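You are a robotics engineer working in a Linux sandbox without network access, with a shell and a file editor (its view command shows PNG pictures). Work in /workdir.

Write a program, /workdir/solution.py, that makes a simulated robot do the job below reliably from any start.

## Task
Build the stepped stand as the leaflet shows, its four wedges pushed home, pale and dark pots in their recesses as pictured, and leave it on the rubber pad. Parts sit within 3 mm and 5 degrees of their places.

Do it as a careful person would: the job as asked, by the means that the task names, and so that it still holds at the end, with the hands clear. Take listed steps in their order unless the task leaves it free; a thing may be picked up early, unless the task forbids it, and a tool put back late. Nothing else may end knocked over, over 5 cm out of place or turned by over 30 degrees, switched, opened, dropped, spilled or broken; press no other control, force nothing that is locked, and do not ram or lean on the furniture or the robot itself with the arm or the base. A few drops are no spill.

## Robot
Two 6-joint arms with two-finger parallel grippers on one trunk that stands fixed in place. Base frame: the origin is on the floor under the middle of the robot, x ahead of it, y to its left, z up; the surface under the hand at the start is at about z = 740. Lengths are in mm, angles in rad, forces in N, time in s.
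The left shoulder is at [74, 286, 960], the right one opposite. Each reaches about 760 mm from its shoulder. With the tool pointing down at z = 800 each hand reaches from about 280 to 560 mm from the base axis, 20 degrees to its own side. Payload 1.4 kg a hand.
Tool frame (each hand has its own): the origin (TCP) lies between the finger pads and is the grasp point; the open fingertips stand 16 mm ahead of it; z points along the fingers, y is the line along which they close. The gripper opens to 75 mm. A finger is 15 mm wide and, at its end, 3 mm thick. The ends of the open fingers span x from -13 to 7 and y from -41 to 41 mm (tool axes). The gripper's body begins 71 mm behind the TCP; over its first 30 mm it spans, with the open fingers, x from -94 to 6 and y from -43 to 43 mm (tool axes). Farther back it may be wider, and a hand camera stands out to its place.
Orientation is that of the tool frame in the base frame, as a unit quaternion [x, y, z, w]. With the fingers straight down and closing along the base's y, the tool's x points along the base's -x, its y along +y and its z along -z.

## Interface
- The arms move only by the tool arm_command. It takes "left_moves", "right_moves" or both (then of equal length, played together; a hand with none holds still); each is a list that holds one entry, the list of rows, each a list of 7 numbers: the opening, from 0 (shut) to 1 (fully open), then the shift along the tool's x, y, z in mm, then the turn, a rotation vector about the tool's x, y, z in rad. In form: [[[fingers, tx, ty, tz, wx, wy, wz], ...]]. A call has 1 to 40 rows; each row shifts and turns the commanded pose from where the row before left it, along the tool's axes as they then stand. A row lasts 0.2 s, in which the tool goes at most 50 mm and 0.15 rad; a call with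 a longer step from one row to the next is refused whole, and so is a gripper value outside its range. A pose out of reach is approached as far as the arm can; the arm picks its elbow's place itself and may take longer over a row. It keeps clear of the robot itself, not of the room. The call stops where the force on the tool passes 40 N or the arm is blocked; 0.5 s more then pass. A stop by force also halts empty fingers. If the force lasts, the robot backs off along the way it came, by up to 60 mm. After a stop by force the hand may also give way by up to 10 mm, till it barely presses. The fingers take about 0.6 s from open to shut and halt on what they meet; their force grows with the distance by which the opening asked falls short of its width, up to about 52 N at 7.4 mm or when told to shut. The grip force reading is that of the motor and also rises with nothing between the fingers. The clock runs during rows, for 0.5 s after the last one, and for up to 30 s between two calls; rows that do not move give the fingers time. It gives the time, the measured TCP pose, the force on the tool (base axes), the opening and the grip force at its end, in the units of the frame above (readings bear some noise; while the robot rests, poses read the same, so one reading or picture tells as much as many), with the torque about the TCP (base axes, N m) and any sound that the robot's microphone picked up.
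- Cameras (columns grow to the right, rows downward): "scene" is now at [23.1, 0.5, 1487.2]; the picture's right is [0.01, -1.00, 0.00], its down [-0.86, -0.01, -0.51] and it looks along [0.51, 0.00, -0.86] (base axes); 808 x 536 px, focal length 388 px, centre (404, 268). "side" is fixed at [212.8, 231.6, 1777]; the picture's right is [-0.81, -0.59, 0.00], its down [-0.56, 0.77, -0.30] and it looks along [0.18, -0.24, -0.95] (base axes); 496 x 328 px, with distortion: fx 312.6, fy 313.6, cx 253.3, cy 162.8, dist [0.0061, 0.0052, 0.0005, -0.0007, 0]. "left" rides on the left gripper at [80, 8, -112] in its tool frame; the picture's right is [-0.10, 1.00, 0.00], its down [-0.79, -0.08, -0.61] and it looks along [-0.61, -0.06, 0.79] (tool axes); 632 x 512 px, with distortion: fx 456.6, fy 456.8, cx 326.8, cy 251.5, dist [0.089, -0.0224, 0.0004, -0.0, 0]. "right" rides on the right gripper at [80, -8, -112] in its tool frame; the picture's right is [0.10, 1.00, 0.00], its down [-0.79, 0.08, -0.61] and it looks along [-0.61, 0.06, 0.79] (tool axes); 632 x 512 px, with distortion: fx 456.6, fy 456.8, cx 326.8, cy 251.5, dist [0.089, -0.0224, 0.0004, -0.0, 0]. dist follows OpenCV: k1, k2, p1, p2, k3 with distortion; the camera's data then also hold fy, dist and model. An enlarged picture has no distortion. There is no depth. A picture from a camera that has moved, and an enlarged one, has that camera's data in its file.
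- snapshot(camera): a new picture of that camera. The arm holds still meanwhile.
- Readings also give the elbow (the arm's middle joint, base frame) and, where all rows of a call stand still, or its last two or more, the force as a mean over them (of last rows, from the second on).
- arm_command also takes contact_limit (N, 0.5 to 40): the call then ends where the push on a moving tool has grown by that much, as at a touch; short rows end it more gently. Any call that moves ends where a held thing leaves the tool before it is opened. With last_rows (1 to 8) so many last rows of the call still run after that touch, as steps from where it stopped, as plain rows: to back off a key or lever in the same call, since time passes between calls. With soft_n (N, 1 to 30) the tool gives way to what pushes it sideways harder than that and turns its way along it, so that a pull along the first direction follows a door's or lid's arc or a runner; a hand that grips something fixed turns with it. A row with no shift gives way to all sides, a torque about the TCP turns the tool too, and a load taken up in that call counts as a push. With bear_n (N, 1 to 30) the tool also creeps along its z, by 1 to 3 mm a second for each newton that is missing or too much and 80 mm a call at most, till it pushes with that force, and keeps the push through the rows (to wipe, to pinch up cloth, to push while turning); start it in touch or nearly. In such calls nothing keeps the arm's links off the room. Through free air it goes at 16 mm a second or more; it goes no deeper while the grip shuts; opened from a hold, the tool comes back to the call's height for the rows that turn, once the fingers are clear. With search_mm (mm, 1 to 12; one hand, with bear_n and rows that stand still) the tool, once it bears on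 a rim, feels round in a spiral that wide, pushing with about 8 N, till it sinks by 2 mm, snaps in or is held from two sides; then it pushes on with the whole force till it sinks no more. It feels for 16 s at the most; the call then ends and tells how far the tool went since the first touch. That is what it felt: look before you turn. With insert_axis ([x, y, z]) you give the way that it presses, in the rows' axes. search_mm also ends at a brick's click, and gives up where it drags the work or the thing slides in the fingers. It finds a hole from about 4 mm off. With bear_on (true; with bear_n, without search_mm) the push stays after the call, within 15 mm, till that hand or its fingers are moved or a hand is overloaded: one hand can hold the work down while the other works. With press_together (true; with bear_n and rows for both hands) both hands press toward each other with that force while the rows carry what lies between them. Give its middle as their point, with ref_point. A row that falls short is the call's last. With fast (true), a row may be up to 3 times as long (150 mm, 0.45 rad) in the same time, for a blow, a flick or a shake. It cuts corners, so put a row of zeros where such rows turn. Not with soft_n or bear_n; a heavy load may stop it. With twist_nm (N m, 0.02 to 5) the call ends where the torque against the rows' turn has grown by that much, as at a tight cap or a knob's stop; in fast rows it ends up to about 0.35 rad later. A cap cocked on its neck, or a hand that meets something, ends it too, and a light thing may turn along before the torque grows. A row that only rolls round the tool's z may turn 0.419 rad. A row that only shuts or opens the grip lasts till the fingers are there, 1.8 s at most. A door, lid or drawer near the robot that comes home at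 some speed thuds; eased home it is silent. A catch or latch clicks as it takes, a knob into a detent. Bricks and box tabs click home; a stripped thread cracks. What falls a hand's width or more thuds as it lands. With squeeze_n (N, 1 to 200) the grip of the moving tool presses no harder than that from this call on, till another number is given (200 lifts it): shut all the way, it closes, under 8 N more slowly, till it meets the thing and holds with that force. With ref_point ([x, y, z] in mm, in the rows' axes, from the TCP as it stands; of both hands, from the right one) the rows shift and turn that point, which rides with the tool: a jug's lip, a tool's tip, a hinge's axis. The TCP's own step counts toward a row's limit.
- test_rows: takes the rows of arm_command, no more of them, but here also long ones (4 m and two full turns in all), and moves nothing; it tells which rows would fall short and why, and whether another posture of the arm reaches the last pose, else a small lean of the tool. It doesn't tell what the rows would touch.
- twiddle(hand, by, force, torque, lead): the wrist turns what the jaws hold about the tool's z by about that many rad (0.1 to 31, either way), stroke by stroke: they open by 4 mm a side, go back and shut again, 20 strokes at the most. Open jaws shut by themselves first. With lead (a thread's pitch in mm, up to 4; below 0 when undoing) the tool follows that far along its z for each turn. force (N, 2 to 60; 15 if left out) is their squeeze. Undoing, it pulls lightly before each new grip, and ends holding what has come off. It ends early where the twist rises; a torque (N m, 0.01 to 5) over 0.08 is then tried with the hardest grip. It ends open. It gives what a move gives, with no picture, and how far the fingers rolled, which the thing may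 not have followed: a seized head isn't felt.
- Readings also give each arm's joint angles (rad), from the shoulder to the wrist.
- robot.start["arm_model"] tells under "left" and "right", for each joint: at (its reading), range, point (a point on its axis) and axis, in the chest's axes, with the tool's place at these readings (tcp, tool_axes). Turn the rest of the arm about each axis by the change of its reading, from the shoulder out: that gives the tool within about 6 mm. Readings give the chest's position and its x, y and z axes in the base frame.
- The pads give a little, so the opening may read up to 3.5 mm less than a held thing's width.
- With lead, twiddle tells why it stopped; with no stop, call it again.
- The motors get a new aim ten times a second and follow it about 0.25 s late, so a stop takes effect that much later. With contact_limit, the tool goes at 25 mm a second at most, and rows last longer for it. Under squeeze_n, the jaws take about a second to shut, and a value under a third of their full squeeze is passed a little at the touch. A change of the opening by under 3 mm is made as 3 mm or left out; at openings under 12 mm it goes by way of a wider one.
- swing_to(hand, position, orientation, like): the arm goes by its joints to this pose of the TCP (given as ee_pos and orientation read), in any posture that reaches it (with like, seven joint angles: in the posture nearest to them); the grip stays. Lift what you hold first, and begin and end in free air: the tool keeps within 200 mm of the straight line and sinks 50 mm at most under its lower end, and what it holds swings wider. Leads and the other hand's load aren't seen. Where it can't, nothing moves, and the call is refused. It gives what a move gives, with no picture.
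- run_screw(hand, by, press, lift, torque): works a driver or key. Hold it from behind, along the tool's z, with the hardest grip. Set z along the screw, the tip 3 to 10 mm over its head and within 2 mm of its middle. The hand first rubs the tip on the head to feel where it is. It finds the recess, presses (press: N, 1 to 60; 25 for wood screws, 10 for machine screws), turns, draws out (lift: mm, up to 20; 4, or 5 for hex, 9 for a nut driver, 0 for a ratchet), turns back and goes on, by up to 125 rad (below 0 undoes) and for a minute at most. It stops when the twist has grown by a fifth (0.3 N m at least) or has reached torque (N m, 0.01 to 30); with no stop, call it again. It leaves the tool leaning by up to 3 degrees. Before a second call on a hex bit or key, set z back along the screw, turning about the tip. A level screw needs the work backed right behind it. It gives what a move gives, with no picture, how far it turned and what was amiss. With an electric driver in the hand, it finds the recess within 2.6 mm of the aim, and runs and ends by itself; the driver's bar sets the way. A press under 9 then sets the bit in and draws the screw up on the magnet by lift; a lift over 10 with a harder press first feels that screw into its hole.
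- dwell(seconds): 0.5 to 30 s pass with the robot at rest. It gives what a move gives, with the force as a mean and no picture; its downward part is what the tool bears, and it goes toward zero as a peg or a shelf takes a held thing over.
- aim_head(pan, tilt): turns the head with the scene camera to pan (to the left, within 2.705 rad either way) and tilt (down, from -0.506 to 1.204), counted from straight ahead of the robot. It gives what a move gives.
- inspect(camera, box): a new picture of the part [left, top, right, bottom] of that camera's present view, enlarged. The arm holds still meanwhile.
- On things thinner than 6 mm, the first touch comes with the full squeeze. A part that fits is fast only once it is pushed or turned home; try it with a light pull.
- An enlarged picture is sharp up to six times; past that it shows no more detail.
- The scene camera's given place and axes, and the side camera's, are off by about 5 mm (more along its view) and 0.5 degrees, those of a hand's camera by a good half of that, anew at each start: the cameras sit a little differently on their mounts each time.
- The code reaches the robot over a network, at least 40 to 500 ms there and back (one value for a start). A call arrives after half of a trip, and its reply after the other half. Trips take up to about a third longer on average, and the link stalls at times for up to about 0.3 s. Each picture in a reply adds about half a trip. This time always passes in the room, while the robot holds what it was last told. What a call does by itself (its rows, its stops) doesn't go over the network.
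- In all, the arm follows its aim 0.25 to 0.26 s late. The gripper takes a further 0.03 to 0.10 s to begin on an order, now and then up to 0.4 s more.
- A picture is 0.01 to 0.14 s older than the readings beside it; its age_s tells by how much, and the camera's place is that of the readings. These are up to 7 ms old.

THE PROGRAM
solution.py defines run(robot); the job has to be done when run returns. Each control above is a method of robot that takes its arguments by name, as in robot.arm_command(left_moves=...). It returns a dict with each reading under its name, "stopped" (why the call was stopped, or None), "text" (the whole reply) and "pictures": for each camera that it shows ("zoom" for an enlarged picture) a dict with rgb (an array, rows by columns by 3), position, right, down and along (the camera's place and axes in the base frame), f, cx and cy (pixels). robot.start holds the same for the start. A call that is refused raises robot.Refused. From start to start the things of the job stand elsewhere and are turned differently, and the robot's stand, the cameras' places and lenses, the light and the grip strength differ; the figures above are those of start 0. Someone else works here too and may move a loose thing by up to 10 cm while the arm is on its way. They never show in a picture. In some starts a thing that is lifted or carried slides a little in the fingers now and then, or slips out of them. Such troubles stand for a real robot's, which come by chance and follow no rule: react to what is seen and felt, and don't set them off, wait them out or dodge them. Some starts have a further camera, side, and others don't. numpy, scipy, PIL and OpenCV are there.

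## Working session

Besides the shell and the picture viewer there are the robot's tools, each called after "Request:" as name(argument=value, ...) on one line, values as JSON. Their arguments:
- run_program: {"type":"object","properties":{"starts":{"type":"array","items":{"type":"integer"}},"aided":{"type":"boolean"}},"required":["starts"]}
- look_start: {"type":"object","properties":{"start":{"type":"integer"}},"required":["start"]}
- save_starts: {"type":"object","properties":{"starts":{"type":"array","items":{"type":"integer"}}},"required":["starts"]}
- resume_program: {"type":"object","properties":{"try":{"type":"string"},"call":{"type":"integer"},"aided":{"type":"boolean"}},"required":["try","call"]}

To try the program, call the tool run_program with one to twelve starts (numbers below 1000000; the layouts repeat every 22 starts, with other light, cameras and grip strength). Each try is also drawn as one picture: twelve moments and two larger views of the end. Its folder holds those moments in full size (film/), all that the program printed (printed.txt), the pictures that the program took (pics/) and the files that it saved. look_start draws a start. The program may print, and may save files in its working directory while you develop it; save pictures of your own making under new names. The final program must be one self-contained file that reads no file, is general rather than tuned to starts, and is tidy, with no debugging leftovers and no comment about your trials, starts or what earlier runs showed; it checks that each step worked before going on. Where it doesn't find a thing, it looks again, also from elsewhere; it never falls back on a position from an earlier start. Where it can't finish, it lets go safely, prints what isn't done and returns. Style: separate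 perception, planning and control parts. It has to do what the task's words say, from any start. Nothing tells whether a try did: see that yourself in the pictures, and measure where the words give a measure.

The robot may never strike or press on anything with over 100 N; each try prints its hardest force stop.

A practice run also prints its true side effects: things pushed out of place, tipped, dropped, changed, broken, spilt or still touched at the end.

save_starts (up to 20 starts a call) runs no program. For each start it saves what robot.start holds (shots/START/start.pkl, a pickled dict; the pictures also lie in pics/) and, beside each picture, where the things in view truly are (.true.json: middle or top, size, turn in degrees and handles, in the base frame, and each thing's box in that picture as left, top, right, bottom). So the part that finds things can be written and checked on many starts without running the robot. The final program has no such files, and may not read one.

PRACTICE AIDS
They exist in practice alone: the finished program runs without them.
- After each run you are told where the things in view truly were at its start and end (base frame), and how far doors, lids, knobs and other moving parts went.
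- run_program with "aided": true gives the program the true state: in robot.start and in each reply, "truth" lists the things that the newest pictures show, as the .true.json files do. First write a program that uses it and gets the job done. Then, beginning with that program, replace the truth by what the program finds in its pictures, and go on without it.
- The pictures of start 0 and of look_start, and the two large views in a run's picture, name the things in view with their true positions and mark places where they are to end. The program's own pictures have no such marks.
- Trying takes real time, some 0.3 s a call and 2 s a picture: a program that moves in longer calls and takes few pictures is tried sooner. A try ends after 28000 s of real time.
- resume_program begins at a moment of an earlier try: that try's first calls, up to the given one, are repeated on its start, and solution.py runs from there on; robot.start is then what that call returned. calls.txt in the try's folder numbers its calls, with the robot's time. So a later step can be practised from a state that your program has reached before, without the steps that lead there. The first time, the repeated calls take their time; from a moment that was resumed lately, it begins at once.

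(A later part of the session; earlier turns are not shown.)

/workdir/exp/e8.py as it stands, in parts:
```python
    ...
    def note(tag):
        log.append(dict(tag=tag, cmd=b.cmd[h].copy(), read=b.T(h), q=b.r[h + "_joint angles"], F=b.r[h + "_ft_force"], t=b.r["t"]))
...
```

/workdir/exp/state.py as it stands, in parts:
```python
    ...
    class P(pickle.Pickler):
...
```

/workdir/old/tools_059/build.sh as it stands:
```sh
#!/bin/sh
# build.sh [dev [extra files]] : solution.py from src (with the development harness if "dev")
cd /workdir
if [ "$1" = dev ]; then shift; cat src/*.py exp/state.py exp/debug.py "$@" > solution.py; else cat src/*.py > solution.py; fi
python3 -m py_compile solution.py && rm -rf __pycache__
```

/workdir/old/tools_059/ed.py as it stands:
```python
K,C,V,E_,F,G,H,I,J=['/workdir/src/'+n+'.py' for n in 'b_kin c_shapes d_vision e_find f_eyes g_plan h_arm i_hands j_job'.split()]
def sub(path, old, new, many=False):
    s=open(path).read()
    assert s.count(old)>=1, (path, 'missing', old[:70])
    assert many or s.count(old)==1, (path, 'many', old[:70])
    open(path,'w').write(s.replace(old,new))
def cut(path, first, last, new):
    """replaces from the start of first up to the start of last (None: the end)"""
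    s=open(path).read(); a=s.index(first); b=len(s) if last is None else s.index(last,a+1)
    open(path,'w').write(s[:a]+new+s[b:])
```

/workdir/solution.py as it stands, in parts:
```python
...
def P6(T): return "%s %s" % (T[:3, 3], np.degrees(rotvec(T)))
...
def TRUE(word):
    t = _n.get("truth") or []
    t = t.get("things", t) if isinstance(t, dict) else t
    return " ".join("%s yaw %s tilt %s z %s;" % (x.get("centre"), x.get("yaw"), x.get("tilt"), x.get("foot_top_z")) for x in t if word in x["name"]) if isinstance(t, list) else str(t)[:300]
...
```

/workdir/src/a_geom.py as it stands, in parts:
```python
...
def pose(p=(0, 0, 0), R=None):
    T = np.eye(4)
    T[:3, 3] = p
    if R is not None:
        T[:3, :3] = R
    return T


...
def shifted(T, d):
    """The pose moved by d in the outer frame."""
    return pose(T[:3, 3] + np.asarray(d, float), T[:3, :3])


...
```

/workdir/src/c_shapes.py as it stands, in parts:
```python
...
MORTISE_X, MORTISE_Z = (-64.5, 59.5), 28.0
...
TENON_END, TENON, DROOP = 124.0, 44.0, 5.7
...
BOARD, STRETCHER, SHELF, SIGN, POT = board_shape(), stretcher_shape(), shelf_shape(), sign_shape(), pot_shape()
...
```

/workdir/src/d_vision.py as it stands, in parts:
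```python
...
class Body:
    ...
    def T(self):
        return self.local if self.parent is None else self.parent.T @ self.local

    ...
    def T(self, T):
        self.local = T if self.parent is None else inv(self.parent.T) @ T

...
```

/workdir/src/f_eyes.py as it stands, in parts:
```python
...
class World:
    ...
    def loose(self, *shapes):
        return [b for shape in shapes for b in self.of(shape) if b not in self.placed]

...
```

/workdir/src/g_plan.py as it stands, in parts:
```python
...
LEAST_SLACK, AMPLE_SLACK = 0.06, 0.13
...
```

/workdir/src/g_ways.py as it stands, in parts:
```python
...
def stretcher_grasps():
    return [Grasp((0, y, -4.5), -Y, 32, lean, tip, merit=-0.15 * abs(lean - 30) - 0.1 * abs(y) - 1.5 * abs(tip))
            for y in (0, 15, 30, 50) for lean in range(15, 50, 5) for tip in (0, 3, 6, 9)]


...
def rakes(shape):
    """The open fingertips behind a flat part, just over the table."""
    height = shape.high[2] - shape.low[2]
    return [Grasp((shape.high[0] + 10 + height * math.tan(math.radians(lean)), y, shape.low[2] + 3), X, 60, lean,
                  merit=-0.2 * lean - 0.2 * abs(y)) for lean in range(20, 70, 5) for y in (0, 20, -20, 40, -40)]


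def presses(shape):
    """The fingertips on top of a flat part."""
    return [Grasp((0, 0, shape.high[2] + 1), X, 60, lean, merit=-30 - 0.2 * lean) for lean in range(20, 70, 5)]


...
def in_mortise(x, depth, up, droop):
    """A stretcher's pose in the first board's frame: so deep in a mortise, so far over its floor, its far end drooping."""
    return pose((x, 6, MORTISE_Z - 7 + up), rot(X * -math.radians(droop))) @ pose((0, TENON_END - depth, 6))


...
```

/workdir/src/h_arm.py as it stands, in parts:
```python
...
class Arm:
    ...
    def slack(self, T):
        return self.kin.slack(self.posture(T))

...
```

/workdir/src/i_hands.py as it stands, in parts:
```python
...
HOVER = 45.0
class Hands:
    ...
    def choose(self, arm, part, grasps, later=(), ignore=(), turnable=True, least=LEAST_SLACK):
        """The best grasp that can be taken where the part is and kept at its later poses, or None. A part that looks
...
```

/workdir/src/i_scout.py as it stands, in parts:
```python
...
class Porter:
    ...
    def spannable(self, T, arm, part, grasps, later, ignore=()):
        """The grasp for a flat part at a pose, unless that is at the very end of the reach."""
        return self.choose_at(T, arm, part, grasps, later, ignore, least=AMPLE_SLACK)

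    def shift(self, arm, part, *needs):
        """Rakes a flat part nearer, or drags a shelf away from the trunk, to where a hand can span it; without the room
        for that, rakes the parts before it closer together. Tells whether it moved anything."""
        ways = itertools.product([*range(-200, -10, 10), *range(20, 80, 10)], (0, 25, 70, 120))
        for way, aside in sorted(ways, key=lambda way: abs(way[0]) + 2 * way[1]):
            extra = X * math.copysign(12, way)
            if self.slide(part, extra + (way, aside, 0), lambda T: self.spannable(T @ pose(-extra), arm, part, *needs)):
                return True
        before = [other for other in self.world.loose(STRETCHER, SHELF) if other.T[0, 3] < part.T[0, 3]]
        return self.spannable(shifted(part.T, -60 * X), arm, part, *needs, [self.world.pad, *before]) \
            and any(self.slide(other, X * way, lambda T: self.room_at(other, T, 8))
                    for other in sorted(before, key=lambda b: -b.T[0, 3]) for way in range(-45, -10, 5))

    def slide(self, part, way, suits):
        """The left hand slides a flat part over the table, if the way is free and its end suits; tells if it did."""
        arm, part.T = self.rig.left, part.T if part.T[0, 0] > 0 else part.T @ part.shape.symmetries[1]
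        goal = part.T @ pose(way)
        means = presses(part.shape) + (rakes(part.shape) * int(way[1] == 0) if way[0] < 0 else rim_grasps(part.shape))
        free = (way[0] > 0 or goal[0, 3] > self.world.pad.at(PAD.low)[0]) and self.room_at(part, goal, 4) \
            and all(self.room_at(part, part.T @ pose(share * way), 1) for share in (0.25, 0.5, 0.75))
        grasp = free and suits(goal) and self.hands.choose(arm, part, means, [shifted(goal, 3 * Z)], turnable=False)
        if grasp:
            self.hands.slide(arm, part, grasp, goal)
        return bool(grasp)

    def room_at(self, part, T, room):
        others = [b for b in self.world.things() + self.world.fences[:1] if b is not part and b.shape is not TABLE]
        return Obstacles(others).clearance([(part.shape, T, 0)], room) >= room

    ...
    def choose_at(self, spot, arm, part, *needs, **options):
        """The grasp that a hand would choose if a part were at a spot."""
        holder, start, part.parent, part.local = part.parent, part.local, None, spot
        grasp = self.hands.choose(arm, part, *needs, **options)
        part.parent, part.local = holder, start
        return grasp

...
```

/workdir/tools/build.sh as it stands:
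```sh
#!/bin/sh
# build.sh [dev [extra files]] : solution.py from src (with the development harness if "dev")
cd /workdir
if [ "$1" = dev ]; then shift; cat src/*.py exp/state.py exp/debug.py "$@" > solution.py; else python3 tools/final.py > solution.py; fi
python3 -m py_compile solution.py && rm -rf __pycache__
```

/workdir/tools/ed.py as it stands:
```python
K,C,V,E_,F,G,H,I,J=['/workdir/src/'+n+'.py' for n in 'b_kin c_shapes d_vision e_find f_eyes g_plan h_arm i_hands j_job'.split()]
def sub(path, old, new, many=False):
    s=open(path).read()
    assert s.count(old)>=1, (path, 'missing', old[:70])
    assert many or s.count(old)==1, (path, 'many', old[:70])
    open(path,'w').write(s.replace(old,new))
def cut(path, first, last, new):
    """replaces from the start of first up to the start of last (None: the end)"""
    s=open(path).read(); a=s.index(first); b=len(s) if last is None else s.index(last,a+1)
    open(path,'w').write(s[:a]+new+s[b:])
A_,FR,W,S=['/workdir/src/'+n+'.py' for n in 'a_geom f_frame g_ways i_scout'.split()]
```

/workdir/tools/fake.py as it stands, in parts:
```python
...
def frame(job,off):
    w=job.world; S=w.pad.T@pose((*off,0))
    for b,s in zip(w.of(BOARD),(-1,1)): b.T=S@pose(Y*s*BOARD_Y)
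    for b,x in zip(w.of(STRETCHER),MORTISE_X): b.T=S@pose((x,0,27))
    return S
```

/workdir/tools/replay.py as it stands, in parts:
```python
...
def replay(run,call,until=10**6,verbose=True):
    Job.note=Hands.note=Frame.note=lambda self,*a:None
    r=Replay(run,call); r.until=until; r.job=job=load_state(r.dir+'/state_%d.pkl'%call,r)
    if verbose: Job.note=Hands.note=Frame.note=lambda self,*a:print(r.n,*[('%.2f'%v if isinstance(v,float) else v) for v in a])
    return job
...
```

```bash
cd /workdir/tools && cat > r_tmp.py <<'E'
from replay import *
job=replay('069_start175',161,verbose=False)
w=job.world; P=job.porter; arm=job.left; H=job.hands
part=w.loose(STRETCHER)[0]
print(part.T[:3,3], part.T[:3,0])
board=job.frame.boards[0]
x=MORTISE_X[0]
place=lambda d,up=1.0,droop=3.0: board.T@in_mortise(x,d,up,droop)
later=[place(-20,0),place(TENON,0)]
needs=(stretcher_grasps(),later)
part.T=part.T if part.T[0,0]>0 else part.T@part.shape.symmetries[1]
for way in range(-130,-10,10):
  for aside in (0,):
    v=np.array([way-12,aside,0.]); goal=part.T@pose(v)
    room=P.room_at(part,goal,4)
    sp=P.spannable(goal@pose(12*X),arm,part,*needs)
    ch=P.choose_at(goal@pose(12*X),arm,part,*needs)
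    means=presses(part.shape)+rakes(part.shape)
    g=H.choose(arm,part,means,[shifted(goal,3*Z)],turnable=False)
    print(way,aside,room,bool(sp),bool(ch),g and (g.point,g.merit))
for g in rakes(part.shape)[::5]+presses(part.shape):
    print(np.round(g.point), round(arm.slack(part.T@g.T),3), round(arm.slack(shifted(part.T@g.T,Z*HOVER)),3))
E
python3 r_tmp.py 2>&1 | tail -40; cd ..; grep -n "def choose" -A40 src/g_ways.py src/i_hands.py | cut -d- -f3- | cut -c1-150; grep -n "def slack" -A14 src/h_arm.py src/b_kin.py | cut -c1-170
```

```text
[677.1 220.7 746. ] [1. 0. 0.]
-130 0 False False False (array([0., 0., 7.]), -40.0)
-120 0 False False False (array([0., 0., 7.]), -40.0)
-110 0 False False False (array([0., 0., 7.]), -40.0)
-100 0 False True True (array([0., 0., 7.]), -40.0)
-90 0 True False True (array([0., 0., 7.]), -40.0)
-80 0 True False False (array([0., 0., 7.]), -40.0)
-70 0 True False False (array([0., 0., 7.]), -40.0)
-60 0 True False False (array([0., 0., 7.]), -40.0)
-50 0 True False False (array([0., 0., 7.]), -40.0)
-40 0 True False False (array([0., 0., 7.]), -40.0)
-30 0 True False False (array([0., 0., 7.]), -40.0)
-20 0 True False False (array([0., 0., 7.]), -40.0)
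[30.  0. -3.] -1.0 -1.0
[32.  0. -3.] -1.0 -1.0
[33.  0. -3.] -1.0 -1.0
[34.  0. -3.] -1.0 -1.0
[36.  0. -3.] -1.0 -1.0
[38.  0. -3.] -1.0 -1.0
[40.  0. -3.] 0.046 0.028
[43.  0. -3.] 0.152 0.153
[47.  0. -3.] 0.201 0.209
[52.  0. -3.] 0.228 0.241
[0. 0. 7.] -1.0 -1.0
[0. 0. 7.] -1.0 -1.0
[0. 0. 7.] -1.0 -1.0
[0. 0. 7.] -1.0 -1.0
[0. 0. 7.] 0.092 0.046
[0. 0. 7.] 0.202 0.187
[0. 0. 7.] 0.269 0.262
[0. 0. 7.] 0.319 0.317
[0. 0. 7.] 0.357 0.36
[0. 0. 7.] 0.387 0.394
src/i_hands.py:53:    def choose(self, arm, part, grasps, later=(), ignore=(), turnable=True, least=LEAST_SLACK):
        """The best grasp that can be taken where the part is and kept at its later poses, or None. A part that looks
        the same from several sides is renamed to suit."""
        now, then = self.planner(arm, ignore), self.planner(arm, [part, *ignore])
        best, top, start = None, -np.inf, part.T
        for grasp in sorted(grasps, key=lambda g: -g.merit):
            if grasp.merit + Planner.EASY <= top:
                break
            now.opening = then.opening = grasp.opening
            kept = None
            for symmetry in part.shape.symmetries[:None if turnable else 1]:
                ease = now.ease([shifted(start @ symmetry @ grasp.T, Z * up) for up in (3, HOVER)], least)
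                if ease > 0 and grasp.merit + ease > top:
                    kept = then.ease([T @ grasp.closed for T in later]) if kept is None else kept
                    if kept > 0 and grasp.merit + min(ease, kept) > top:
                        best, top, part.T = grasp, grasp.merit + min(ease, kept), start @ symmetry
        return best

    def sight(self, arm, part, hidden=False):
        """Measures a part with the hand's camera, where the fingers may hide it, and makes sure that those about it have
        not been moved."""
        if not self.eyes.look(arm, [part], [] if hidden else [part], expect=[part]):
            raise Lost(part)
        for other in self.eyes.absent:
            if self.eyes.misses(self.eyes.scene_view(corners_of([other])), other):
                raise Lost(other)

    def approach(self, arm, part, grasp, doubt):
        """Sets the open fingers to a grasp, finding the part again from close by."""
        arm.order = grasp.opening
        self.travel(arm, self.planner(arm).clear_above(shifted(part.T @ grasp.T, Z * HOVER)))
        part.doubt, part.surprise = doubt, 6 * doubt
        self.sight(arm, part, hidden=part.parent is not None)
        arm.move(shifted(part.T @ grasp.T, Z * 16), 1.5)
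        part.doubt = part.doubt + 0.1 * doubt
        self.sight(arm, part, hidden=True)
        arm.move(shifted(part.T @ grasp.T, Z * 2.5), 1.5)
        arm.move(part.T @ grasp.T, 0.9, PINCH)

    def slide(self, arm, part, grasp, T):
        """Moves a flat part over the table to a pose: pinched, pressed from above or with the fingertips behind it."""
src/h_arm.py:85:    def slack(self, T):
src/h_arm.py-86-        return self.kin.slack(self.posture(T))
src/h_arm.py-87-
src/h_arm.py-88-    def solids(self, T, q, opening):
src/h_arm.py-89-        """The shapes of the hand and the links, their poses and their berths, with the tool at a pose in a posture."""
src/h_arm.py-90-        frames = self.kin.frames(q)[1:]
src/h_arm.py-91-        return [(shape, T @ local, 0) for shape, local in finger_poses(opening)] + [(self.tool.shape, T, 4)] \
src/h_arm.py-92-            + [(shape, frame @ local, 6) for frame, (shape, local) in zip(frames, self.link_solids)]
src/h_arm.py-93-
src/h_arm.py-94-    def _send(self, aims, **options):
src/h_arm.py-95-        """Plays rows through the given aims."""
src/h_arm.py-96-        rows = []
src/h_arm.py-97-        for aim in aims:
src/h_arm.py-98-            d, w = gap(self.aim, aim)
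src/h_arm.py-99-            n = 1 + int(max(np.linalg.norm(d) / 48, np.linalg.norm(w) / 0.145))
--
src/b_kin.py:69:    def slack(self, q):
src/b_kin.py-70-        """How far, in rad, a posture keeps from the joints' ends; below 0 if there is none."""
src/b_kin.py-71-        if q is None:
src/b_kin.py-72-            return -1.0
src/b_kin.py-73-        straight = 0.35 * (q[2] + self.bend - 0.1)
src/b_kin.py-74-        return float(min((q - self.limits[:, 0]).min(), (self.limits[:, 1] - q).min(), straight))
src/b_kin.py-75-
src/b_kin.py-76-
src/b_kin.py-77-class Calibration:
src/b_kin.py-78-    """What lies between an arm's readings and its true tool pose, learnt from what the hand's camera sees.
src/b_kin.py-79-
src/b_kin.py-80-    The state holds a shift and a turn of the base, the joints' offsets, a shift of the tool, and a local rest that
src/b_kin.py-81-    fades as the arm moves on."""
src/b_kin.py-82-
src/b_kin.py-83-    BACKLASH = 0.002
```

```bash
cd /workdir && grep -n "^TABLE\|^PAD\|^WORK_AREA\|AMPLE_SLACK =\|LEAST_SLACK =\|FARTHEST_SITE =\|AMPLE_SLACK,\|^SHELF\|^STRETCHER" src/*.py | cut -c1-200; cat tools/dry.py | head -60
```

```text
src/c_shapes.py:109:TABLE_Z, PAD_Z = 740.0, 744.0
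src/c_shapes.py:180:PAD = Shape([block((-125, 125), (-135, 135), (-4, 0))], GREY, spacing=5.0)
src/c_shapes.py:181:TABLE = Shape([block((-170, 520), (-450, 1200), (-40, -4))], GREEN)
src/f_eyes.py:11:FARTHEST_SITE = 440.0
src/g_plan.py:5:LEAST_SLACK, AMPLE_SLACK = 0.06, 0.13
src/i_scout.py:5:WORK_AREA = (-175, -450), (420, 460)
src/j_job.py:326:            return grasp.merit + 2 * arm.sign + 200 * min(AMPLE_SLACK, *(arm.slack(T @ grasp.closed) for T in later))
"""Plans the whole job on a layout without physics or pictures."""
from fake import *
import traceback
import builtins; builtins.TRUE=lambda w:""
LOGS=[]
def play(self,poses,*a):
    if any(self.posture(T) is None for T in poses): raise Trouble('a place is out of reach')
    sl=min(self.slack(T) for T in poses)
    if sl<0.02: LOGS.append('slack %.2f %s'%(sl,self.side))
    put(self,poses[-1]); self.opening=self.opening if self.held else self.order; self.refresh()
Arm.play=play
def set_fingers(self,w):
    self.order=w; self.opening=w if w else self._w; self.refresh()
Arm.set_fingers=set_fingers
_take=Hands.take
def take(self,arm,part,g,*a): arm._w=g.width; LOGS.append('%s%s%.0f/%.0f(%.2f)'%(arm.side[0],part.name[:2],np.degrees(np.arccos(-g.T[2,2])),g.merit,arm.slack(part.T@g.T))); _take(self,arm,part,g,*a)
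Hands.take=take
_rake=Hands.slide
def rake(self,arm,part,g,T): LOGS.append("R%s%.0f/%.0f"%(g.point.round(),np.linalg.norm(T[:3,3]-part.T[:3,3]),np.degrees(np.arccos(-g.T[2,2])))); _rake(self,arm,part,g,T)
Hands.slide=rake
Hands.insert=lambda self,arm,j,m:(self.bring(arm,j.path(-5)),self.bring(arm,j.path(j.home)))
Hands.seat=lambda self,arm,j,m:self.bring(arm,j.path(j.home))
Eyes.look=Eyes.check=Eyes.place_lengthwise=lambda *a,**k:True
Hands.measure=lambda *a,**k:None
Hands.drive=lambda self,arm,j,*a,**k:self.bring(arm,j.path(j.home))
Job.inspect=Scout.review=Scout.find_wedges=Scout.survey=Scout.start_up=Frame.measure_tenons=Hands.note=lambda *a:None
def _watch(self):
    for part,place in zip(self.parts(),[-Y*BOARD_Y,Y*BOARD_Y]+[(x,0,MORTISE_Z-1) for x in MORTISE_X]): part.parent,part.local=self.base,pose(place)
Frame.watch=_watch
Job.note=lambda self,*a:a[0]=='TROUBLE' and LOGS.append('TROUBLE %s'%a[1])
def thread_on(self):
    self.hold(self.right,self.frame.boards[0]); self.hold(self.left,self.frame.boards[1],[self.frame.base.T@pose(Y*BOARD_Y)])
    self.hands.bring(self.left,self.frame.base.T@pose(Y*BOARD_Y))
Job.thread_on=thread_on
def _gu(self,r,u): raise r
Job.give_up=_gu
def dry(st,seed=None):
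    job=fake(st); w=job.world; rng=np.random.default_rng(seed or 0); LOGS.clear()
    for a in job.rig.arms: a.order=a.opening
    job.frame.boards=sorted(w.of(BOARD),key=lambda b:-b.T[1,3]); job.frame.base.T=w.site()
    pots=[]
    for b in w.of(LEAFLET): b.T=pose((max(b.T[0,3],max(s.T[0,3] for s in w.of(STRETCHER) )+45),*b.T[1:3,3]))
    for b in w.of(POT):
        w.parts.remove(b)
        if seed is None and all(np.linalg.norm(b.T[:3,3]-o.T[:3,3])>65 for o in pots): pots.append(b)
    while len(pots)<6:
        T=w.pad.T@pose((rng.uniform(-134,325),rng.uniform(-414,-156),-4),rot(Z*rng.uniform(-.8,.8)))
        if np.linalg.norm(T[:2,3]-(74,-286))<655 and all(np.linalg.norm(T[:3,3]-o.T[:3,3])>75 for o in pots) and Obstacles([b for b in w.things()+w.fences if b.shape is not TABLE]).clearance([(POT,T,0)],9)>(3 if T[1,3]-w.pad.T[1,3]<-390 else 8): pots.append(Body('pot',POT,T))
    w.parts+=pots; job.pale=[pots[i] for i in rng.permutation(6)[:3]]; job.sort_pots=lambda:None
    t=time.time()
    try:
        with contextlib.redirect_stdout(None): job.run()
        res='ok'
    except Exception as e: res='FAIL %s %s %r'%([f.name for f in traceback.extract_tb(e.__traceback__)],traceback.extract_tb(e.__traceback__)[-1].name,e)
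    print(st,seed,np.round(w.pad.T[:2,3]),'%.0fs'%(time.time()-t),res,' '.join(LOGS) if '-v' in sys.argv or res!='ok' else ' '.join(l for l in LOGS if l[0] in 'RsT' or l[1:3] in ('po','sh','si')),flush=True)
    return job
if __name__=='__main__':
    for a in sys.argv[1:]:
        if a!='-v': dry(*map(int,a.split(':')))
```

```bash
cd /workdir && python3 - <<'E'
exec(open('/workdir/tools/ed.py').read())
s=open(S).read()
a=s.index('    def shift(self, arm, part, *needs):'); b=s.index('    def slide(self, part, way, suits):')
new='''    def shift(self, arm, part, *needs):
        """Rakes a flat part nearer, or drags a shelf away from the trunk, to where a hand can span it; without the room
        for that, rakes the parts before it closer together, or makes do with less. Tells whether it moved anything."""
        def moved(least, beyond):
            ways = itertools.product([*range(-200, 0, 10), *range(20, 80, 10)], (0, 25, 70, 120))
            for way, aside in sorted(ways, key=lambda way: abs(way[0]) + 2 * way[1]):
                extra = X * math.copysign(beyond, way)
                if self.slide(part, extra + (way, aside, 0),
                              lambda T: self.choose_at(T @ pose(-extra), arm, part, *needs, least=least)):
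                    return True
            return False

        def crowded():
            before = [other for other in self.world.loose(STRETCHER, SHELF) if other.T[0, 3] < part.T[0, 3]]
            return self.spannable(shifted(part.T, -60 * X), arm, part, *needs, [self.world.pad, *before]) \\
                and any(self.slide(other, X * way, lambda T: self.room_at(other, T, 8))
                        for other in sorted(before, key=lambda b: -b.T[0, 3]) for way in range(-45, -10, 5))

        return moved(AMPLE_SLACK, 12) or crowded() \\
            or not self.hands.choose(arm, part, *needs) and any(moved(LEAST_SLACK, beyond) for beyond in (12, 6, 1))

'''
open(S,'w').write(s[:a]+new+s[b:])
E
tools/build.sh dev; cd tools; cat > r_tmp.py <<'E'
from replay import *
job=replay('069_start175',161,verbose=False)
w=job.world; P=job.porter; arm=job.left; H=job.hands
part=w.loose(STRETCHER)[0]
board=job.frame.boards[0]
x=MORTISE_X[0]
place=lambda d,up=1.0,droop=3.0: board.T@in_mortise(x,d,up,droop)
later=[place(-20,0),place(TENON,0)]
needs=(stretcher_grasps(),later)
def sl(arm,part,g,T): print('slide',part.name,g.point,T[:3,3]); part.T=T
H.slide=sl
t=time.time()
for x0 in (677,660,640,620,600,592,585):
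    part.T=pose((x0,220.7,746)); print(x0,P.shift(arm,part,*needs), bool(P.spannable(part.T,arm,part,*needs)), bool(H.choose(arm,part,*needs)), '%.1f'%(time.time()-t))
E
python3 r_tmp.py 2>&1 | tail -40
```

```text
slide stretcher [0. 0. 7.] [575.  220.7 746. ]
677 True True True 2.2
slide stretcher [40.3  0.  -3. ] [568.  220.7 746. ]
660 True False False 2.8
slide stretcher [40.3  0.  -3. ] [568.  220.7 746. ]
640 True False False 3.2
slide stretcher [38.  0. -3.] [568.  220.7 746. ]
620 True False False 3.5
slide stretcher [36.1  0.  -3. ] [568.  220.7 746. ]
600 True False False 3.7
slide stretcher [34.4  0.  -3. ] [570.  220.7 746. ]
592 True True True 3.9
585 False False True 5.5
```

```bash
cd /workdir && for s in 131 153 135 207 202; do echo == $s; python3 tools/score.py 069_start$s 2>&1 | tail -3 | cut -c1-260; grep "TROUBLE\|NOTE centre\|> strain_boards" runs/069_start$s/log.txt | cut -c1-170 | grep -v "centre" ; grep "NOTE centre" runs/069_start$s/log.txt | tail -1 | cut -c1-120; done
```

```text
== 131
069_start131 span 172 str . . | wed 0,0,-1.5 -0,0,-2.5 0,-0,-1.5 1,-0,-0.5 | she . . . | sig  | pot . . . .
[157 263s] NOTE TROUBLE the shelf went astray [507.6 219.4 740. ] [ 0.  -0.  -2.1] [355.0, 218.0, 745.0] yaw -89.0 tilt 0 z [740.0, 750.0]; [426.0, 221.0, 745.0] yaw -86.
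[205 324s] NOTE TROUBLE the shelf went astray [507.6 219.4 740. ] [ 0.  -0.  -2.1] [355.0, 218.0, 745.0] yaw -89.0 tilt 0 z [740.0, 750.0]; [426.0, 221.0, 745.0] yaw -86.
[793 1328s] NOTE TROUBLE the shelf went astray [477.8 222.4 746.3] [0.4 8.4 5.3] [373.0, -66.0, 807.0] yaw -89.0 tilt 0 z [802.0, 812.0]; [426.0, 221.0, 745.0] yaw -86.0 
[1090 1835s] NOTE TROUBLE the pot went astray [ 376.  -438.9  740. ] [ -0.    0.  -87.5] [373.0, -26.0, 835.0] yaw 91.0 tilt 0 z [807.0, 862.0]; [381.0, -340.0, 768.0] ya
[730 1229s] NOTE centre [ 1.3 -0.9  0. ] [-0.  -0.   1.1] -0.65
== 153
069_start153 span 172 str . . | wed -0,0,-1.5 -0,-1,-1.5 0,-0,-0.5 1,-0,-1.5 | she . . . | sig  | pot . . . .
[167 253s] NOTE TROUBLE the shelf went astray [509.6 216.8 740. ] [ 0.  -0.  -2.4] [355.0, 218.0, 745.0] yaw -89.0 tilt 0 z [740.0, 750.0]; [432.0, 222.0, 745.0] yaw -90.
[457 693s] > strain_boards  
[493 752s] > strain_boards  
[1123 1736s] NOTE TROUBLE the pot went astray [ 398.9 -348.3  840.1] [ -0.1  -0.8 -68.4] [372.0, -34.0, 835.0] yaw 92.0 tilt 0 z [807.0, 862.0]; [382.0, -438.0, 790.0] ya
[1160 1788s] NOTE TROUBLE the pot went astray [ 330.  -415.4  773.7] [ 72.3  54.5 -87.3] [372.0, -34.0, 835.0] yaw 92.0 tilt 0 z [807.0, 862.0]; [327.0, -435.0, 772.0] ya
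[789 1226s] NOTE centre [ 1.2 -7.   0. ] [-0.  0.  2.] 0.72
== 135
069_start135 span 171 str . . | wed -1,1,-1.5 1,1,-2.5 -1,0,-1.5 1,0,-1.5 | she . . . | sig  | pot . . . . .
[616 929s] NOTE centre [ -4.  -11.9   0. ] [-0.   0.1  2.3] -1.53
== 207
069_start207 span 171 str . . | wed -0,0,-1.5 0,0,-1.5 -0,-0,-1.5 0,0,-2.5 | she . . . | sig  | pot . . . .
[604 985s] NOTE centre [ 1.9 -8.3  0. ] [-0.  -0.   2.3] -7.57
== 202
069_start202 span 172 str . . | wed -0,-0,-2.5 0,0,-2.5 -1,0,-0.5 | she . . . | sig  | pot 1,-2,-0.5 . . . .
[805 1414s] NOTE TROUBLE the shelf went astray [500.  287.  764.5] [-0.4  0.5  1.4] [328.0, -24.0, 807.0] yaw -89.0 tilt 0 z [802.0, 812.0]; [390.0, -22.0, 839.0] yaw -89
[684 1202s] NOTE centre [-1.2 -7.7  0. ] [0.  0.  1.4] -5.82
```

```bash
cd /workdir && python3 - <<'E'
exec(open('/workdir/tools/ed.py').read())
sub(S,'''                extra = X * math.copysign(beyond, way)
                if self.slide(part, extra + (way, aside, 0),
                              lambda T: self.choose_at(T @ pose(-extra), arm, part, *needs, least=least)):
                    return True
''','''                extra = X * math.copysign(beyond, way)
                if self.slide(part, extra + (way, aside, 0), lambda goal: all(
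                        self.choose_at(T, arm, part, *needs, least=least) for T in (goal @ pose(-extra), goal))):
                    return True
''')
E
tools/build.sh dev; cd tools; python3 r_tmp.py 2>&1 | tail -20; cd ..;  grep -v "choose left\|chose None" runs/069_start131/log.txt | awk -F'[][ ]' '($2>=136 && $2<=158) || ($2>=196 && $2<=208)' | grep -v " l [0-9]* at\|took\|route" | cut -c1-330 | head -60
```

```text
slide stretcher [0. 0. 7.] [575.  220.7 746. ]
677 True True True 2.4
slide stretcher [40.3  0.  -3. ] [578.  220.7 746. ]
660 True True True 4.8
slide stretcher [40.3  0.  -3. ] [578.  220.7 746. ]
640 True True True 7.4
slide stretcher [38.  0. -3.] [578.  220.7 746. ]
620 True True True 9.8
slide stretcher [36.1  0.  -3. ] [578.  220.7 746. ]
600 True True True 12.0
slide stretcher [34.4  0.  -3. ] [570.  220.7 746. ]
592 True True True 12.3
585 False False True 14.0
[137 228s] > attempt  
[137 228s] STATE stretcher -64.50 step 5
[137 228s] > stretcher 
[137 228s] > hold right board
[137 228s] > review 
[138 228s]   fit 82 0.0s 0/0.00 | stretcher 0/0.00 d[0. 0. 0.] [0. 0. 0.]
[138 228s] > fetch left   
[138 228s] > easiest left    
[138 228s] > stand_up stretcher
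[138 228s] > shift left stretcher  
[138 228s]   chose (array([ 0. ,  0. , -4.5]), 'lean 31', 'merit -13.5') 0.0s
[138 228s]   chose (array([40.3, 20. , -3. ]), 'lean 50', 'merit -14.0') 0.0s
[138 228s] > slide left stretcher  
[140 235s]   fit 83 0.0s 63/0.96 | hand 0/0.00 d[ 0.7  0.2 -0.1] [-0.  0.  0.]; stretcher 63/0.96 d[ 1.6 -1.1  0. ] [-0.  -0.   0.1]
[140 235s]   fit 84 0.0s 63/0.96 | hand 0/0.00 d[ 0.7  0.3 -0.1] [-0.1 -0.   0.1]; stretcher 63/0.96 d[ 1.5 -1.   0. ] [-0.  0. -0.]
[142 237s]   fit 85 0.0s 150/0.54 | hand 0/0.00 d[-0.2  0.5  0.1] [ 0. -0. -0.]; stretcher 150/0.54 d[-0.5 -0.9 -0. ] [0. 0. 0.]
[142 237s]   fit 86 0.0s 165/0.87 | hand 0/0.00 d[-0.7 -1.  -3.5] [ 0.   1.5 -0. ]; stretcher 165/0.87 d[ 6.4  3.  -0. ] [-0.  -0.   0.1]
[153 256s]   fit 87 0.0s 63/0.97 | hand 0/0.00 d[-1.6  0.5 -1.4] [ 0.  -0.1  0. ]; stretcher 63/0.97 d[-1.2  0.8 -0. ] [-0.   0.   1.1]
[153 256s]   fit 88 0.0s 63/0.97 | hand 0/0.00 d[-1.8 -0.1 -1.4] [-0.1 -0.1  0.1]; stretcher 63/0.97 d[-0.7  0.7 -0. ] [-0.   0.   0.8]
[153 256s]   chose (array([ 0. ,  0. , -4.5]), 'lean 35', 'merit -9.8') 0.1s
[153 256s]   chose (array([ 0. ,  0. , -4.5]), 'lean 35', 'merit -9.8') 0.1s
[153 256s] > take left stretcher  
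[156 263s]   fit 89 0.2s 731/0.62 | hand 0/0.00 d[ 0.  -0.8  1.9] [-0.2 -0.3  0.1]; stretcher 139/0.91 d[ 2.6 -1.2  0. ] [-0.  -0.   0.4]
[156 263s]   fit 90 0.2s 729/0.62 | hand 0/0.00 d[-0.1 -1.   2.2] [-0.2 -0.3  0.1]; stretcher 139/0.92 d[ 2.5 -1.2  0. ] [-0.  -0.   0.4]
[157 263s]   fit 91 0.1s 334/0.09 | shelf 334/0.09 d[0.7 2.9 0. ] [ 0.  -0.  -0.2]
[157 263s] NOTE TROUBLE the shelf went astray [507.6 219.4 740. ] [ 0.  -0.  -2.1] [355.0, 218.0, 745.0] yaw -89.0 tilt 0 z [740.0, 750.0]; [426.0, 221.0, 745.0] yaw -86.0 tilt 0 z [740.0, 750.0]; [487.0, 224.0, 745.0] yaw -85.0 tilt 0 z [740.0, 750.0];
[157 263s] > recover 
[202 313s] > sightings shelf   
[202 313s]   fit 162 0.1s 0/0.00 86/0.58 243/0.55 | shelf 329/0.56 d[-1.7 -0.6 -0. ] [-0.  -0.   1.6]
[202 313s]   fit 163 0.1s 0/0.00 128/0.33 241/0.41 | shelf 369/0.38 d[-3.7 -3.7  0. ] [-0.  -0.   0.7]
[202 313s]   fit 164 0.1s 0/0.00 44/0.32 231/0.42 | shelf 275/0.40 d[-2.7  4.7 -0. ] [0.  0.  1.8]
[202 313s]   fit 165 0.1s 0/0.00 60/0.53 209/0.47 | shelf 269/0.48 d[-4.3  7.2 -0. ] [-0.  -0.  -0.2]
[202 313s]   fit 166 0.1s 0/0.00 78/0.53 236/0.57 | shelf 314/0.56 d[-5.   0.2 -0. ] [0.  0.  0.8]
[202 313s]   fit 167 0.1s 0/0.00 115/0.35 203/0.45 | shelf 318/0.41 d[-4.6  0.  -0. ] [-0.  -0.  -0.2]
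[202 313s]   fit 168 0.1s 0/0.00 108/0.53 198/0.63 | shelf 306/0.60 d[-3.9 -2.4 -0. ] [0.  0.  0.8]
[202 313s]   fit 169 0.1s 0/0.00 0/0.00 0/0.00 | shelf 143/0.28 d[1.3 0.9 0. ] [-0.   0.   2.3]
[203 313s]   fit 170 0.1s 463/0.63 | hand 0/0.00 d[-0.6 -0.1  0.6] [-0.  -0.1 -0.1]
[203 313s]   fit 171 0.1s 464/0.63 | hand 0/0.00 d[ 0.2 -0.1  1.1] [-0.  -0.3 -0.1]
[204 313s] > sightings shelf   
[204 313s]   fit 172 0.1s 201/0.57 | shelf 201/0.57 d[-0.9 -0.3 -0. ] [0.  0.  1.1]
[204 313s]   fit 173 0.1s 185/0.14 | shelf 185/0.14 d[-1.2  1.9 -0. ] [ 0.  -0.  -3.4]
[204 313s]   fit 174 0.1s 212/0.48 | shelf 212/0.48 d[-4.5 -2.6 -0. ] [ 0.   0.  -1.2]
[204 313s]   fit 175 0.0s 141/0.44 | shelf 141/0.44 d[2.2 0.7 0. ] [-0.   0.   3.3]
[204 313s]   fit 176 0.0s 110/0.31 | shelf 110/0.31 d[4.  2.8 0. ] [-0.   0.   1.1]
[204 313s]   fit 177 0.1s 160/0.37 | shelf 160/0.37 d[ 1.7  2.1 -0. ] [ 0.  -0.   2.1]
[204 313s]   fit 178 0.1s 205/0.36 | shelf 205/0.36 d[-4.3  1.4 -0. ] [-0.   0.   0.8]
[204 313s]   fit 179 0.1s 165/0.38 | shelf 165/0.38 d[ 5.2 -1.3  0. ] [-0.  -0.   2.2]
[205 324s] NOTE TROUBLE the shelf went astray [507.6 219.4 740. ] [ 0.  -0.  -2.1] [355.0, 218.0, 745.0] yaw -89.0 tilt 0 z [740.0, 750.0]; [426.0, 221.0, 745.0] yaw -86.0 tilt 0 z [740.0, 750.0]; [487.0, 224.0, 745.0] yaw -85.0 tilt 0 z [740.0, 750.0];
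[205 324s] > recover 
[207 326s] > find shelf
[208 326s]   fit 180 0.1s 334/0.09 | shelf 334/0.09 d[1.2 3.1 0. ] [0.  0.  0.1]
[208 326s]   fit 181 0.1s 334/0.10 | shelf 334/0.10 d[ 2.7  3.6 -0. ] [-0.  -0.   1.1]
```

```bash
cd /workdir && grep -v "choose left\|chose None" runs/069_start131/log.txt | awk -F'[][ ]' '($2>=136 && $2<=155)' | grep " l [0-9]* at" | cut -c1-130; grep -v "choose left\|chose None" runs/069_start131/log.txt | awk -F'[][ ]' '($2>=208 && $2<=250)' | grep "NOTE\|> [a-z_]* \|END" | grep -v "route\|sightings\|stand_up"| cut -c1-150 | head -30; echo;  grep -v "choose left\|chose None" runs/069_start131/log.txt | awk -F'[][ ]' '($2>=770 && $2<=835)' | grep "NOTE\|> [a-z_]* " | grep -v "route\|sightings\|stand_up\|choose"| cut -c1-330 | head -30; sed -n 95,174p src/i_scout.py
```

```text
[136 226s]   l 1 at [498.4 -42.4 775.3] miss [-0.4 -0.1 -0.5] F [-0.8  1.4 -0.1] o 46.00
[137 228s]   l 7 at [497.1 -43.6 818.9] miss [1.2 1.2 1.3] F [ 0.3  0.3 -0.6] o 46.00
[139 235s]   l 25 at [703.3 232.4 802.1] miss [0.1 0.9 0. ] F [-1.1 -0.2  0.5] o 74.00
[141 237s]   l 5 at [705.1 232.3 774.5] miss [-0.1 -0.  -1.4] F [0.4 0.5 0.4] o 74.00
[143 239s]   l 5 at [715.8 235.2 766.2] miss [-4.5  0.1 -6.6] F [-7.   0.5  2.8] o 74.00
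[144 240s]   l 3 at [710.7 235.9 757.3] miss [ 0.6 -0.6  2.3] F [ 3.8 -0.6  0.1] o 74.00
[145 242s]   l 3 at [709.3 234.3 756.1] miss [2.1 1.  3.5] F [ 1.3 -1.1  0.3] o 74.00
[146 243s]   l 3 at [710.2 236.3 754.9] miss [ 1.2 -1.   4.7] F [3.1 0.1 1. ] o 74.00
[147 245s]   l 3 at [709.5 236.  754.6] miss [ 1.9 -0.7  2.5] F [-2.3  0.  -0.9] o 74.00
[148 246s]   l 3 at [712.8 234.8 762.4] miss [-1.4  0.5 -5.3] F [-5.9 -0.1  0.1] o 74.00
[149 247s]   l 3 at [711.7 235.2 756.9] miss [-0.3  0.1  0.2] F [-1.4 -0.2  1.2] o 74.00
[150 252s]   l 21 at [594.9 237.  759.3] miss [-1.5 -3.8 -2.2] F [-1.2  0.2 -0.5] o 74.00
[151 253s]   l 1 at [597.8 235.9 762.1] miss [-4.5 -2.7 -5. ] F [-3.1  0.3  1.3] o 74.00
[152 256s]   l 9 at [603.3 232.3 797.7] miss [-2.   0.9  4.4] F [ 0.5  0.4 -0.9] o 74.00
[154 262s]   l 21 at [569.4 217.1 806.9] miss [-1.5  3.9 -1.9] F [ 2.3 -0.8  0. ] o 46.00
[155 263s]   l 3 at [566.8 221.8 804.1] miss [ 1.1 -0.7  0.9] F [-0.9  0.3 -0.7] o 46.00
[210 326s] > track_down shelf
[210 326s] > seek   
[210 326s] > outlooks  
[220 340s] NOTE found [479.2 219.6 746.1] [0.5 8.4 6.7]
[220 340s] > stretcher 
[220 340s] > hold right board
[220 340s] > review 
[221 340s] > fetch left   
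[221 340s] > easiest left    
[221 340s] > take left stretcher  
[247 382s] NOTE line [ 0.7 -0.  -1. ] -1.30
[250 386s] NOTE line [-1.3 -0.  -2.3] -2.84

[770 1293s] NOTE drive 1.50 10.65 [0.3 0.2 0. ] [ 0.3 -0.1  0.1] [-0.5 -0.3  1.1]
[773 1295s] NOTE driven 10.62 [373.0, -66.0, 807.0] yaw -89.0 tilt 0 z [802.0, 812.0]; [426.0, 221.0, 745.0] yaw -86.0 tilt 0 z [740.0, 750.0]; [487.0, 224.0, 745.0] yaw -85.0 tilt 0 z [740.0, 750.0];
[773 1295s] > leave left  stand
[773 1295s] > let_go left stand 
[778 1301s] NOTE left shelf True 10.27 [-0.   0.6 -0.3] [ 0.  -0.1  0.1] [373.0, -66.0, 807.0] yaw -89.0 tilt 0 z [802.0, 812.0]; [426.0, 221.0, 745.0] yaw -86.0 tilt 0 z [740.0, 750.0]; [487.0, 224.0, 745.0] yaw -85.0 tilt 0 z [740.0, 750.0];
[778 1301s] > attempt  
[778 1301s] > shelf 
[778 1301s] > review 
[779 1301s] > shelf_arm 
[779 1301s] > fetch left   
[779 1301s] > easiest left    
[779 1301s] > take left shelf  
[793 1328s] NOTE TROUBLE the shelf went astray [477.8 222.4 746.3] [0.4 8.4 5.3] [373.0, -66.0, 807.0] yaw -89.0 tilt 0 z [802.0, 812.0]; [426.0, 221.0, 745.0] yaw -86.0 tilt 0 z [740.0, 750.0]; [487.0, 224.0, 745.0] yaw -85.0 tilt 0 z [740.0, 750.0];
[793 1328s] > recover 
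[799 1338s] NOTE watch [441.3 -67.4 744. ] [-0.  -0.   1.2] [ -0.  -85.9   0. ] [-0.1 -0.  -0.2] 0.84 [-0.3 85.7  0. ] [-0.1 -0.  -0.2] 0.90
[799 1338s] > find shelf
[801 1338s] > track_down shelf
[801 1338s] > seek   
[801 1338s] > outlooks  
[826 1367s] > track_down shelf
[826 1367s] > seek   
[826 1367s] > outlooks  
[830 1367s] NOTE found [399.  215.5 740. ] [-0.  -0.   6.8]
[830 1367s] > shelf 
[830 1367s] > review 
[831 1367s] > shelf_arm 
[831 1367s] > fetch left   
[831 1367s] > easiest left    
[831 1367s] > shift left shelf  
[831 1367s] > slide left shelf  
    def find_sign(self, views):
        """The sign is as green as the table; its holder's front rib shows where it stands."""
        for rib in self.eyes.search(views, *self.world.around((130, -250), (340, 250)), "rib", SIGN_RIB, pose(Z * TABLE_Z),
                                    range(-20, 21, 2), 3, least=0.4):
            holder = Body("sign holder", SIGN_HOLDER, rib.T, doubt=ON_TABLE)
            sign = Body("sign", SIGN, pose(Z * 5), holder, spread((0.4, 6, 0.05), (0.05, 1, 0.3)))
            fit = self.eyes.fit(views, [holder, sign], [holder, sign])
            if self.eyes.confirms(fit, sign, 0.65):
                fit.keep()
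                sign.attach(None)
                self.world.fixtures.append(holder)
                self.world.parts.append(sign)
                return

    def warm_up(self):
        """Lets each hand see the table from a few sides, which tells its arm's errors."""
        pad = self.world.pad
        for arm, looks in ((self.rig.left, (((-20, 220, 130), X, 10), ((20, 200, 110), -Y, 25))),
                           (self.rig.right, (((0, -130, 250), X, 15), ((0, -80, 200), X, 30)))):
            for point, front, lean in looks:
                self.hands.travel(arm, hand_pose(pad.at(point), front, lean))
                self.eyes.look(arm)
            if arm is self.rig.left:
                self.hands.park(arm)

    def find_wedges(self):
        eyes, world = self.eyes, self.world
        low, high = self.world.around((-170, -450), (380, -120))
        self.review(POT)

        def search(views):
            for holder in eyes.search(views, low, high, "wedge holder", WEDGE_HOLDER, pose(Z * TABLE_Z), range(-12, 13, 2)):
                wedges = [Body("wedge", WEDGE, holder.T @ pose((0, y, 5)), doubt=spread((1, 0.5, 0.05), 1))
                          for y in (51, 17, -17, -51)]
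                fit = eyes.fit(views, [holder, *wedges], wedges)
                if sum(eyes.confirms(fit, wedge) for wedge in wedges) >= 2:
                    fit.keep()
                    world.fixtures.append(holder)
                    world.parts += wedges
                    return True

        if not self.seek(low, high, search):
            raise Trouble("the wedges are not to be seen")

    def review(self, *shapes):
        """Makes sure that loose parts of some kinds have stayed where they were, unless a hand is on its way with one."""
        parts = [b for b in self.world.loose(*shapes) if not b.parent]
        if parts and not any(arm.held and arm.held.shape is not BOARD for arm in self.rig.arms):
            view = self.eyes.scene_view(corners_of(parts))
            for part in parts:
                if self.eyes.misses(view, part):
                    raise Lost(part)

    def sightings(self, part, views, low, high):
        """Where some views show the like of a part: in a rectangle of the table, on the rack or, a wedge, on or in a
        stretcher."""
        eyes, beds = self.eyes, [self.world.pad] + self.world.flat_parts()
        stretchers = self.frame.stretchers * (part.shape is WEDGE)
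        for rest, turns in resting_poses(part.shape):
            yield from eyes.search(views, low, high, part.name, part.shape, rest, turns, least=0.7, beds=beds)
        for bearer, side in itertools.product(stretchers, (1, -1)):
            body = Body(part.name, WEDGE, wedge_joints(bearer, side)[1].path(13), doubt=spread((1.5, 1, 4), (1, 3, 1)))
            if all(overlap(body, other) < 0 for other in self.world.of(WEDGE)):
                fit = eyes.fit(views, [body], [body])
                if eyes.confirms(fit, body, 0.6, 25) and eyes.dark_red(views, body):
                    body.attach(self.frame.base)
                    yield body
        for bearer in stretchers + self.world.of(RACK) * (part.shape in (WEDGE, POT)):
            corners, top = corners_of([bearer])[:, :2], np.minimum(bearer.shape.high[:2] + 2, (np.inf, BOARD_Y - 6))
            low, high = corners.min(0) - 35, corners.max(0) + 35
            for rest, turns in resting_poses(part.shape, bearer.at(Z * bearer.shape.high[2])[2]):
                for body in eyes.search(views, low, high, part.name, part.shape, rest, turns, least=0.75):
                    if (np.abs(apply(inv(bearer.T), body.at(part.shape.middle))[:2]) < top).all():
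                        yield body

    def track_down(self, part):
        """Searches for a part round where it was, then all over the table; tells whether it was found."""
        def search(views):
            bodies = list(self.sightings(part, views, low, high))
            if bodies:
```

```bash
cd /workdir/tools && (timeout 550 python3 dry.py 21 20 19 18 17 16 15 14 13 12 11 > /tmp/d1.txt 2>&1 & timeout 550 python3 dry.py 0 1 2 3 4 5 6 7 8 9 10 > /tmp/d2.txt 2>&1; wait); cat /tmp/d1.txt /tmp/d2.txt | python3 -c "
import sys,re
for l in sys.stdin:
    print(l.split(' ok')[0][:60] if ' ok' in l else l[:400], ' '.join(re.findall(r'R\[[^\]]*\]\S*|TROUBLE.{30}|slack \S*',l)))
"
```

```text
Traceback (most recent call last):
  File "/workdir/tools/dry.py", line 59, in <module>
    if a!='-v': dry(*map(int,a.split(':')))
 
  File "/workdir/tools/dry.py", line 38, in dry
    job=fake(st); w=job.world; rng=np.random.default_rng(seed or 0); LOGS.clear()
 
  File "/workdir/tools/fake.py", line 8, in fake
    job=Job(FakeRobot(st)); w=job.world; L=LAY[st]; p=L['p']; S=truth_scene(st)
 
  File "/workdir/tools/fake.py", line 4, in __init__
    def __init__(s,st): s.start=pickle.load(open('/workdir/shots/%d/start.pkl'%st,'rb'))
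 
FileNotFoundError: [Errno 2] No such file or directory: '/workdir/shots/21/start.pkl'
 
0 None [415.   0.] 52s R[0. 0. 7.]41/30
1 None [415. -50.] 70s R[36.  0. -3.]32/40
2 None [415. -50.] 69s R[36.  0. -3.]32/40
3 None [ 315. -100.] 34s R[24. 40.  7.]32/5
4 None [415.   0.] 53s R[34.  0. -3.]32/35
5 None [365. -50.] 35s 
6 None [365.   0.] 38s 
7 None [415.   0.] 56s R[34.  0. -3.]32/35
8 None [415.   0.] 54s R[36.  0. -3.]32/40
9 None [365. -50.] 44s 
```

```bash
cd /workdir/tools && ls ../shots | tr '\n' ' '; (timeout 400 python3 dry.py 19 18 17 16 15 > /tmp/d1.txt 2>&1 & timeout 400 python3 dry.py 14 13 12 11 10 > /tmp/d2.txt 2>&1; wait); cat /tmp/d1.txt /tmp/d2.txt | python3 -c "
import sys,re
for l in sys.stdin:
    print(l.split(' ok')[0][:60] if ' ok' in l else l[:400], ' '.join(re.findall(r'R\[[^\]]*\]\S*|TROUBLE.{30}|slack \S*',l)))
"; cd ..; rm -rf old/src_070; cp -r src old/src_070; tools/build.sh && awk 'length>125' solution.py | wc -l && python3 tools/unused.py solution.py; python3 tools/attrs.py solution.py; grep -c "note(\|TRUE\|P6\|truth" solution.py; wc -l solution.py
```

```text
0 1 10 11 12 13 14 15 16 17 18 19 2 3 4 5 6 7 8 9 19 None [365. -50.] 43s 
18 None [415.   0.] 55s R[36.  0. -3.]32/40
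17 None [365. -50.] 32s 
16 None [415.   0.] 52s R[0. 0. 7.]33/35
15 None [315.   0.] 29s R[24. 40.  7.]32/5
14 None [ 415. -100.] 64s R[38.  0. -3.]32/45
13 None [ 365. -100.] 46s 
12 None [415. -50.] 73s R[36.  0. -3.]32/40
11 None [415.   0.] 59s R[36.  0. -3.]52/40
10 None [415. -50.] 72s R[38.  0. -3.]52/45
0
unused []
undefined []
0
2859 solution.py
```

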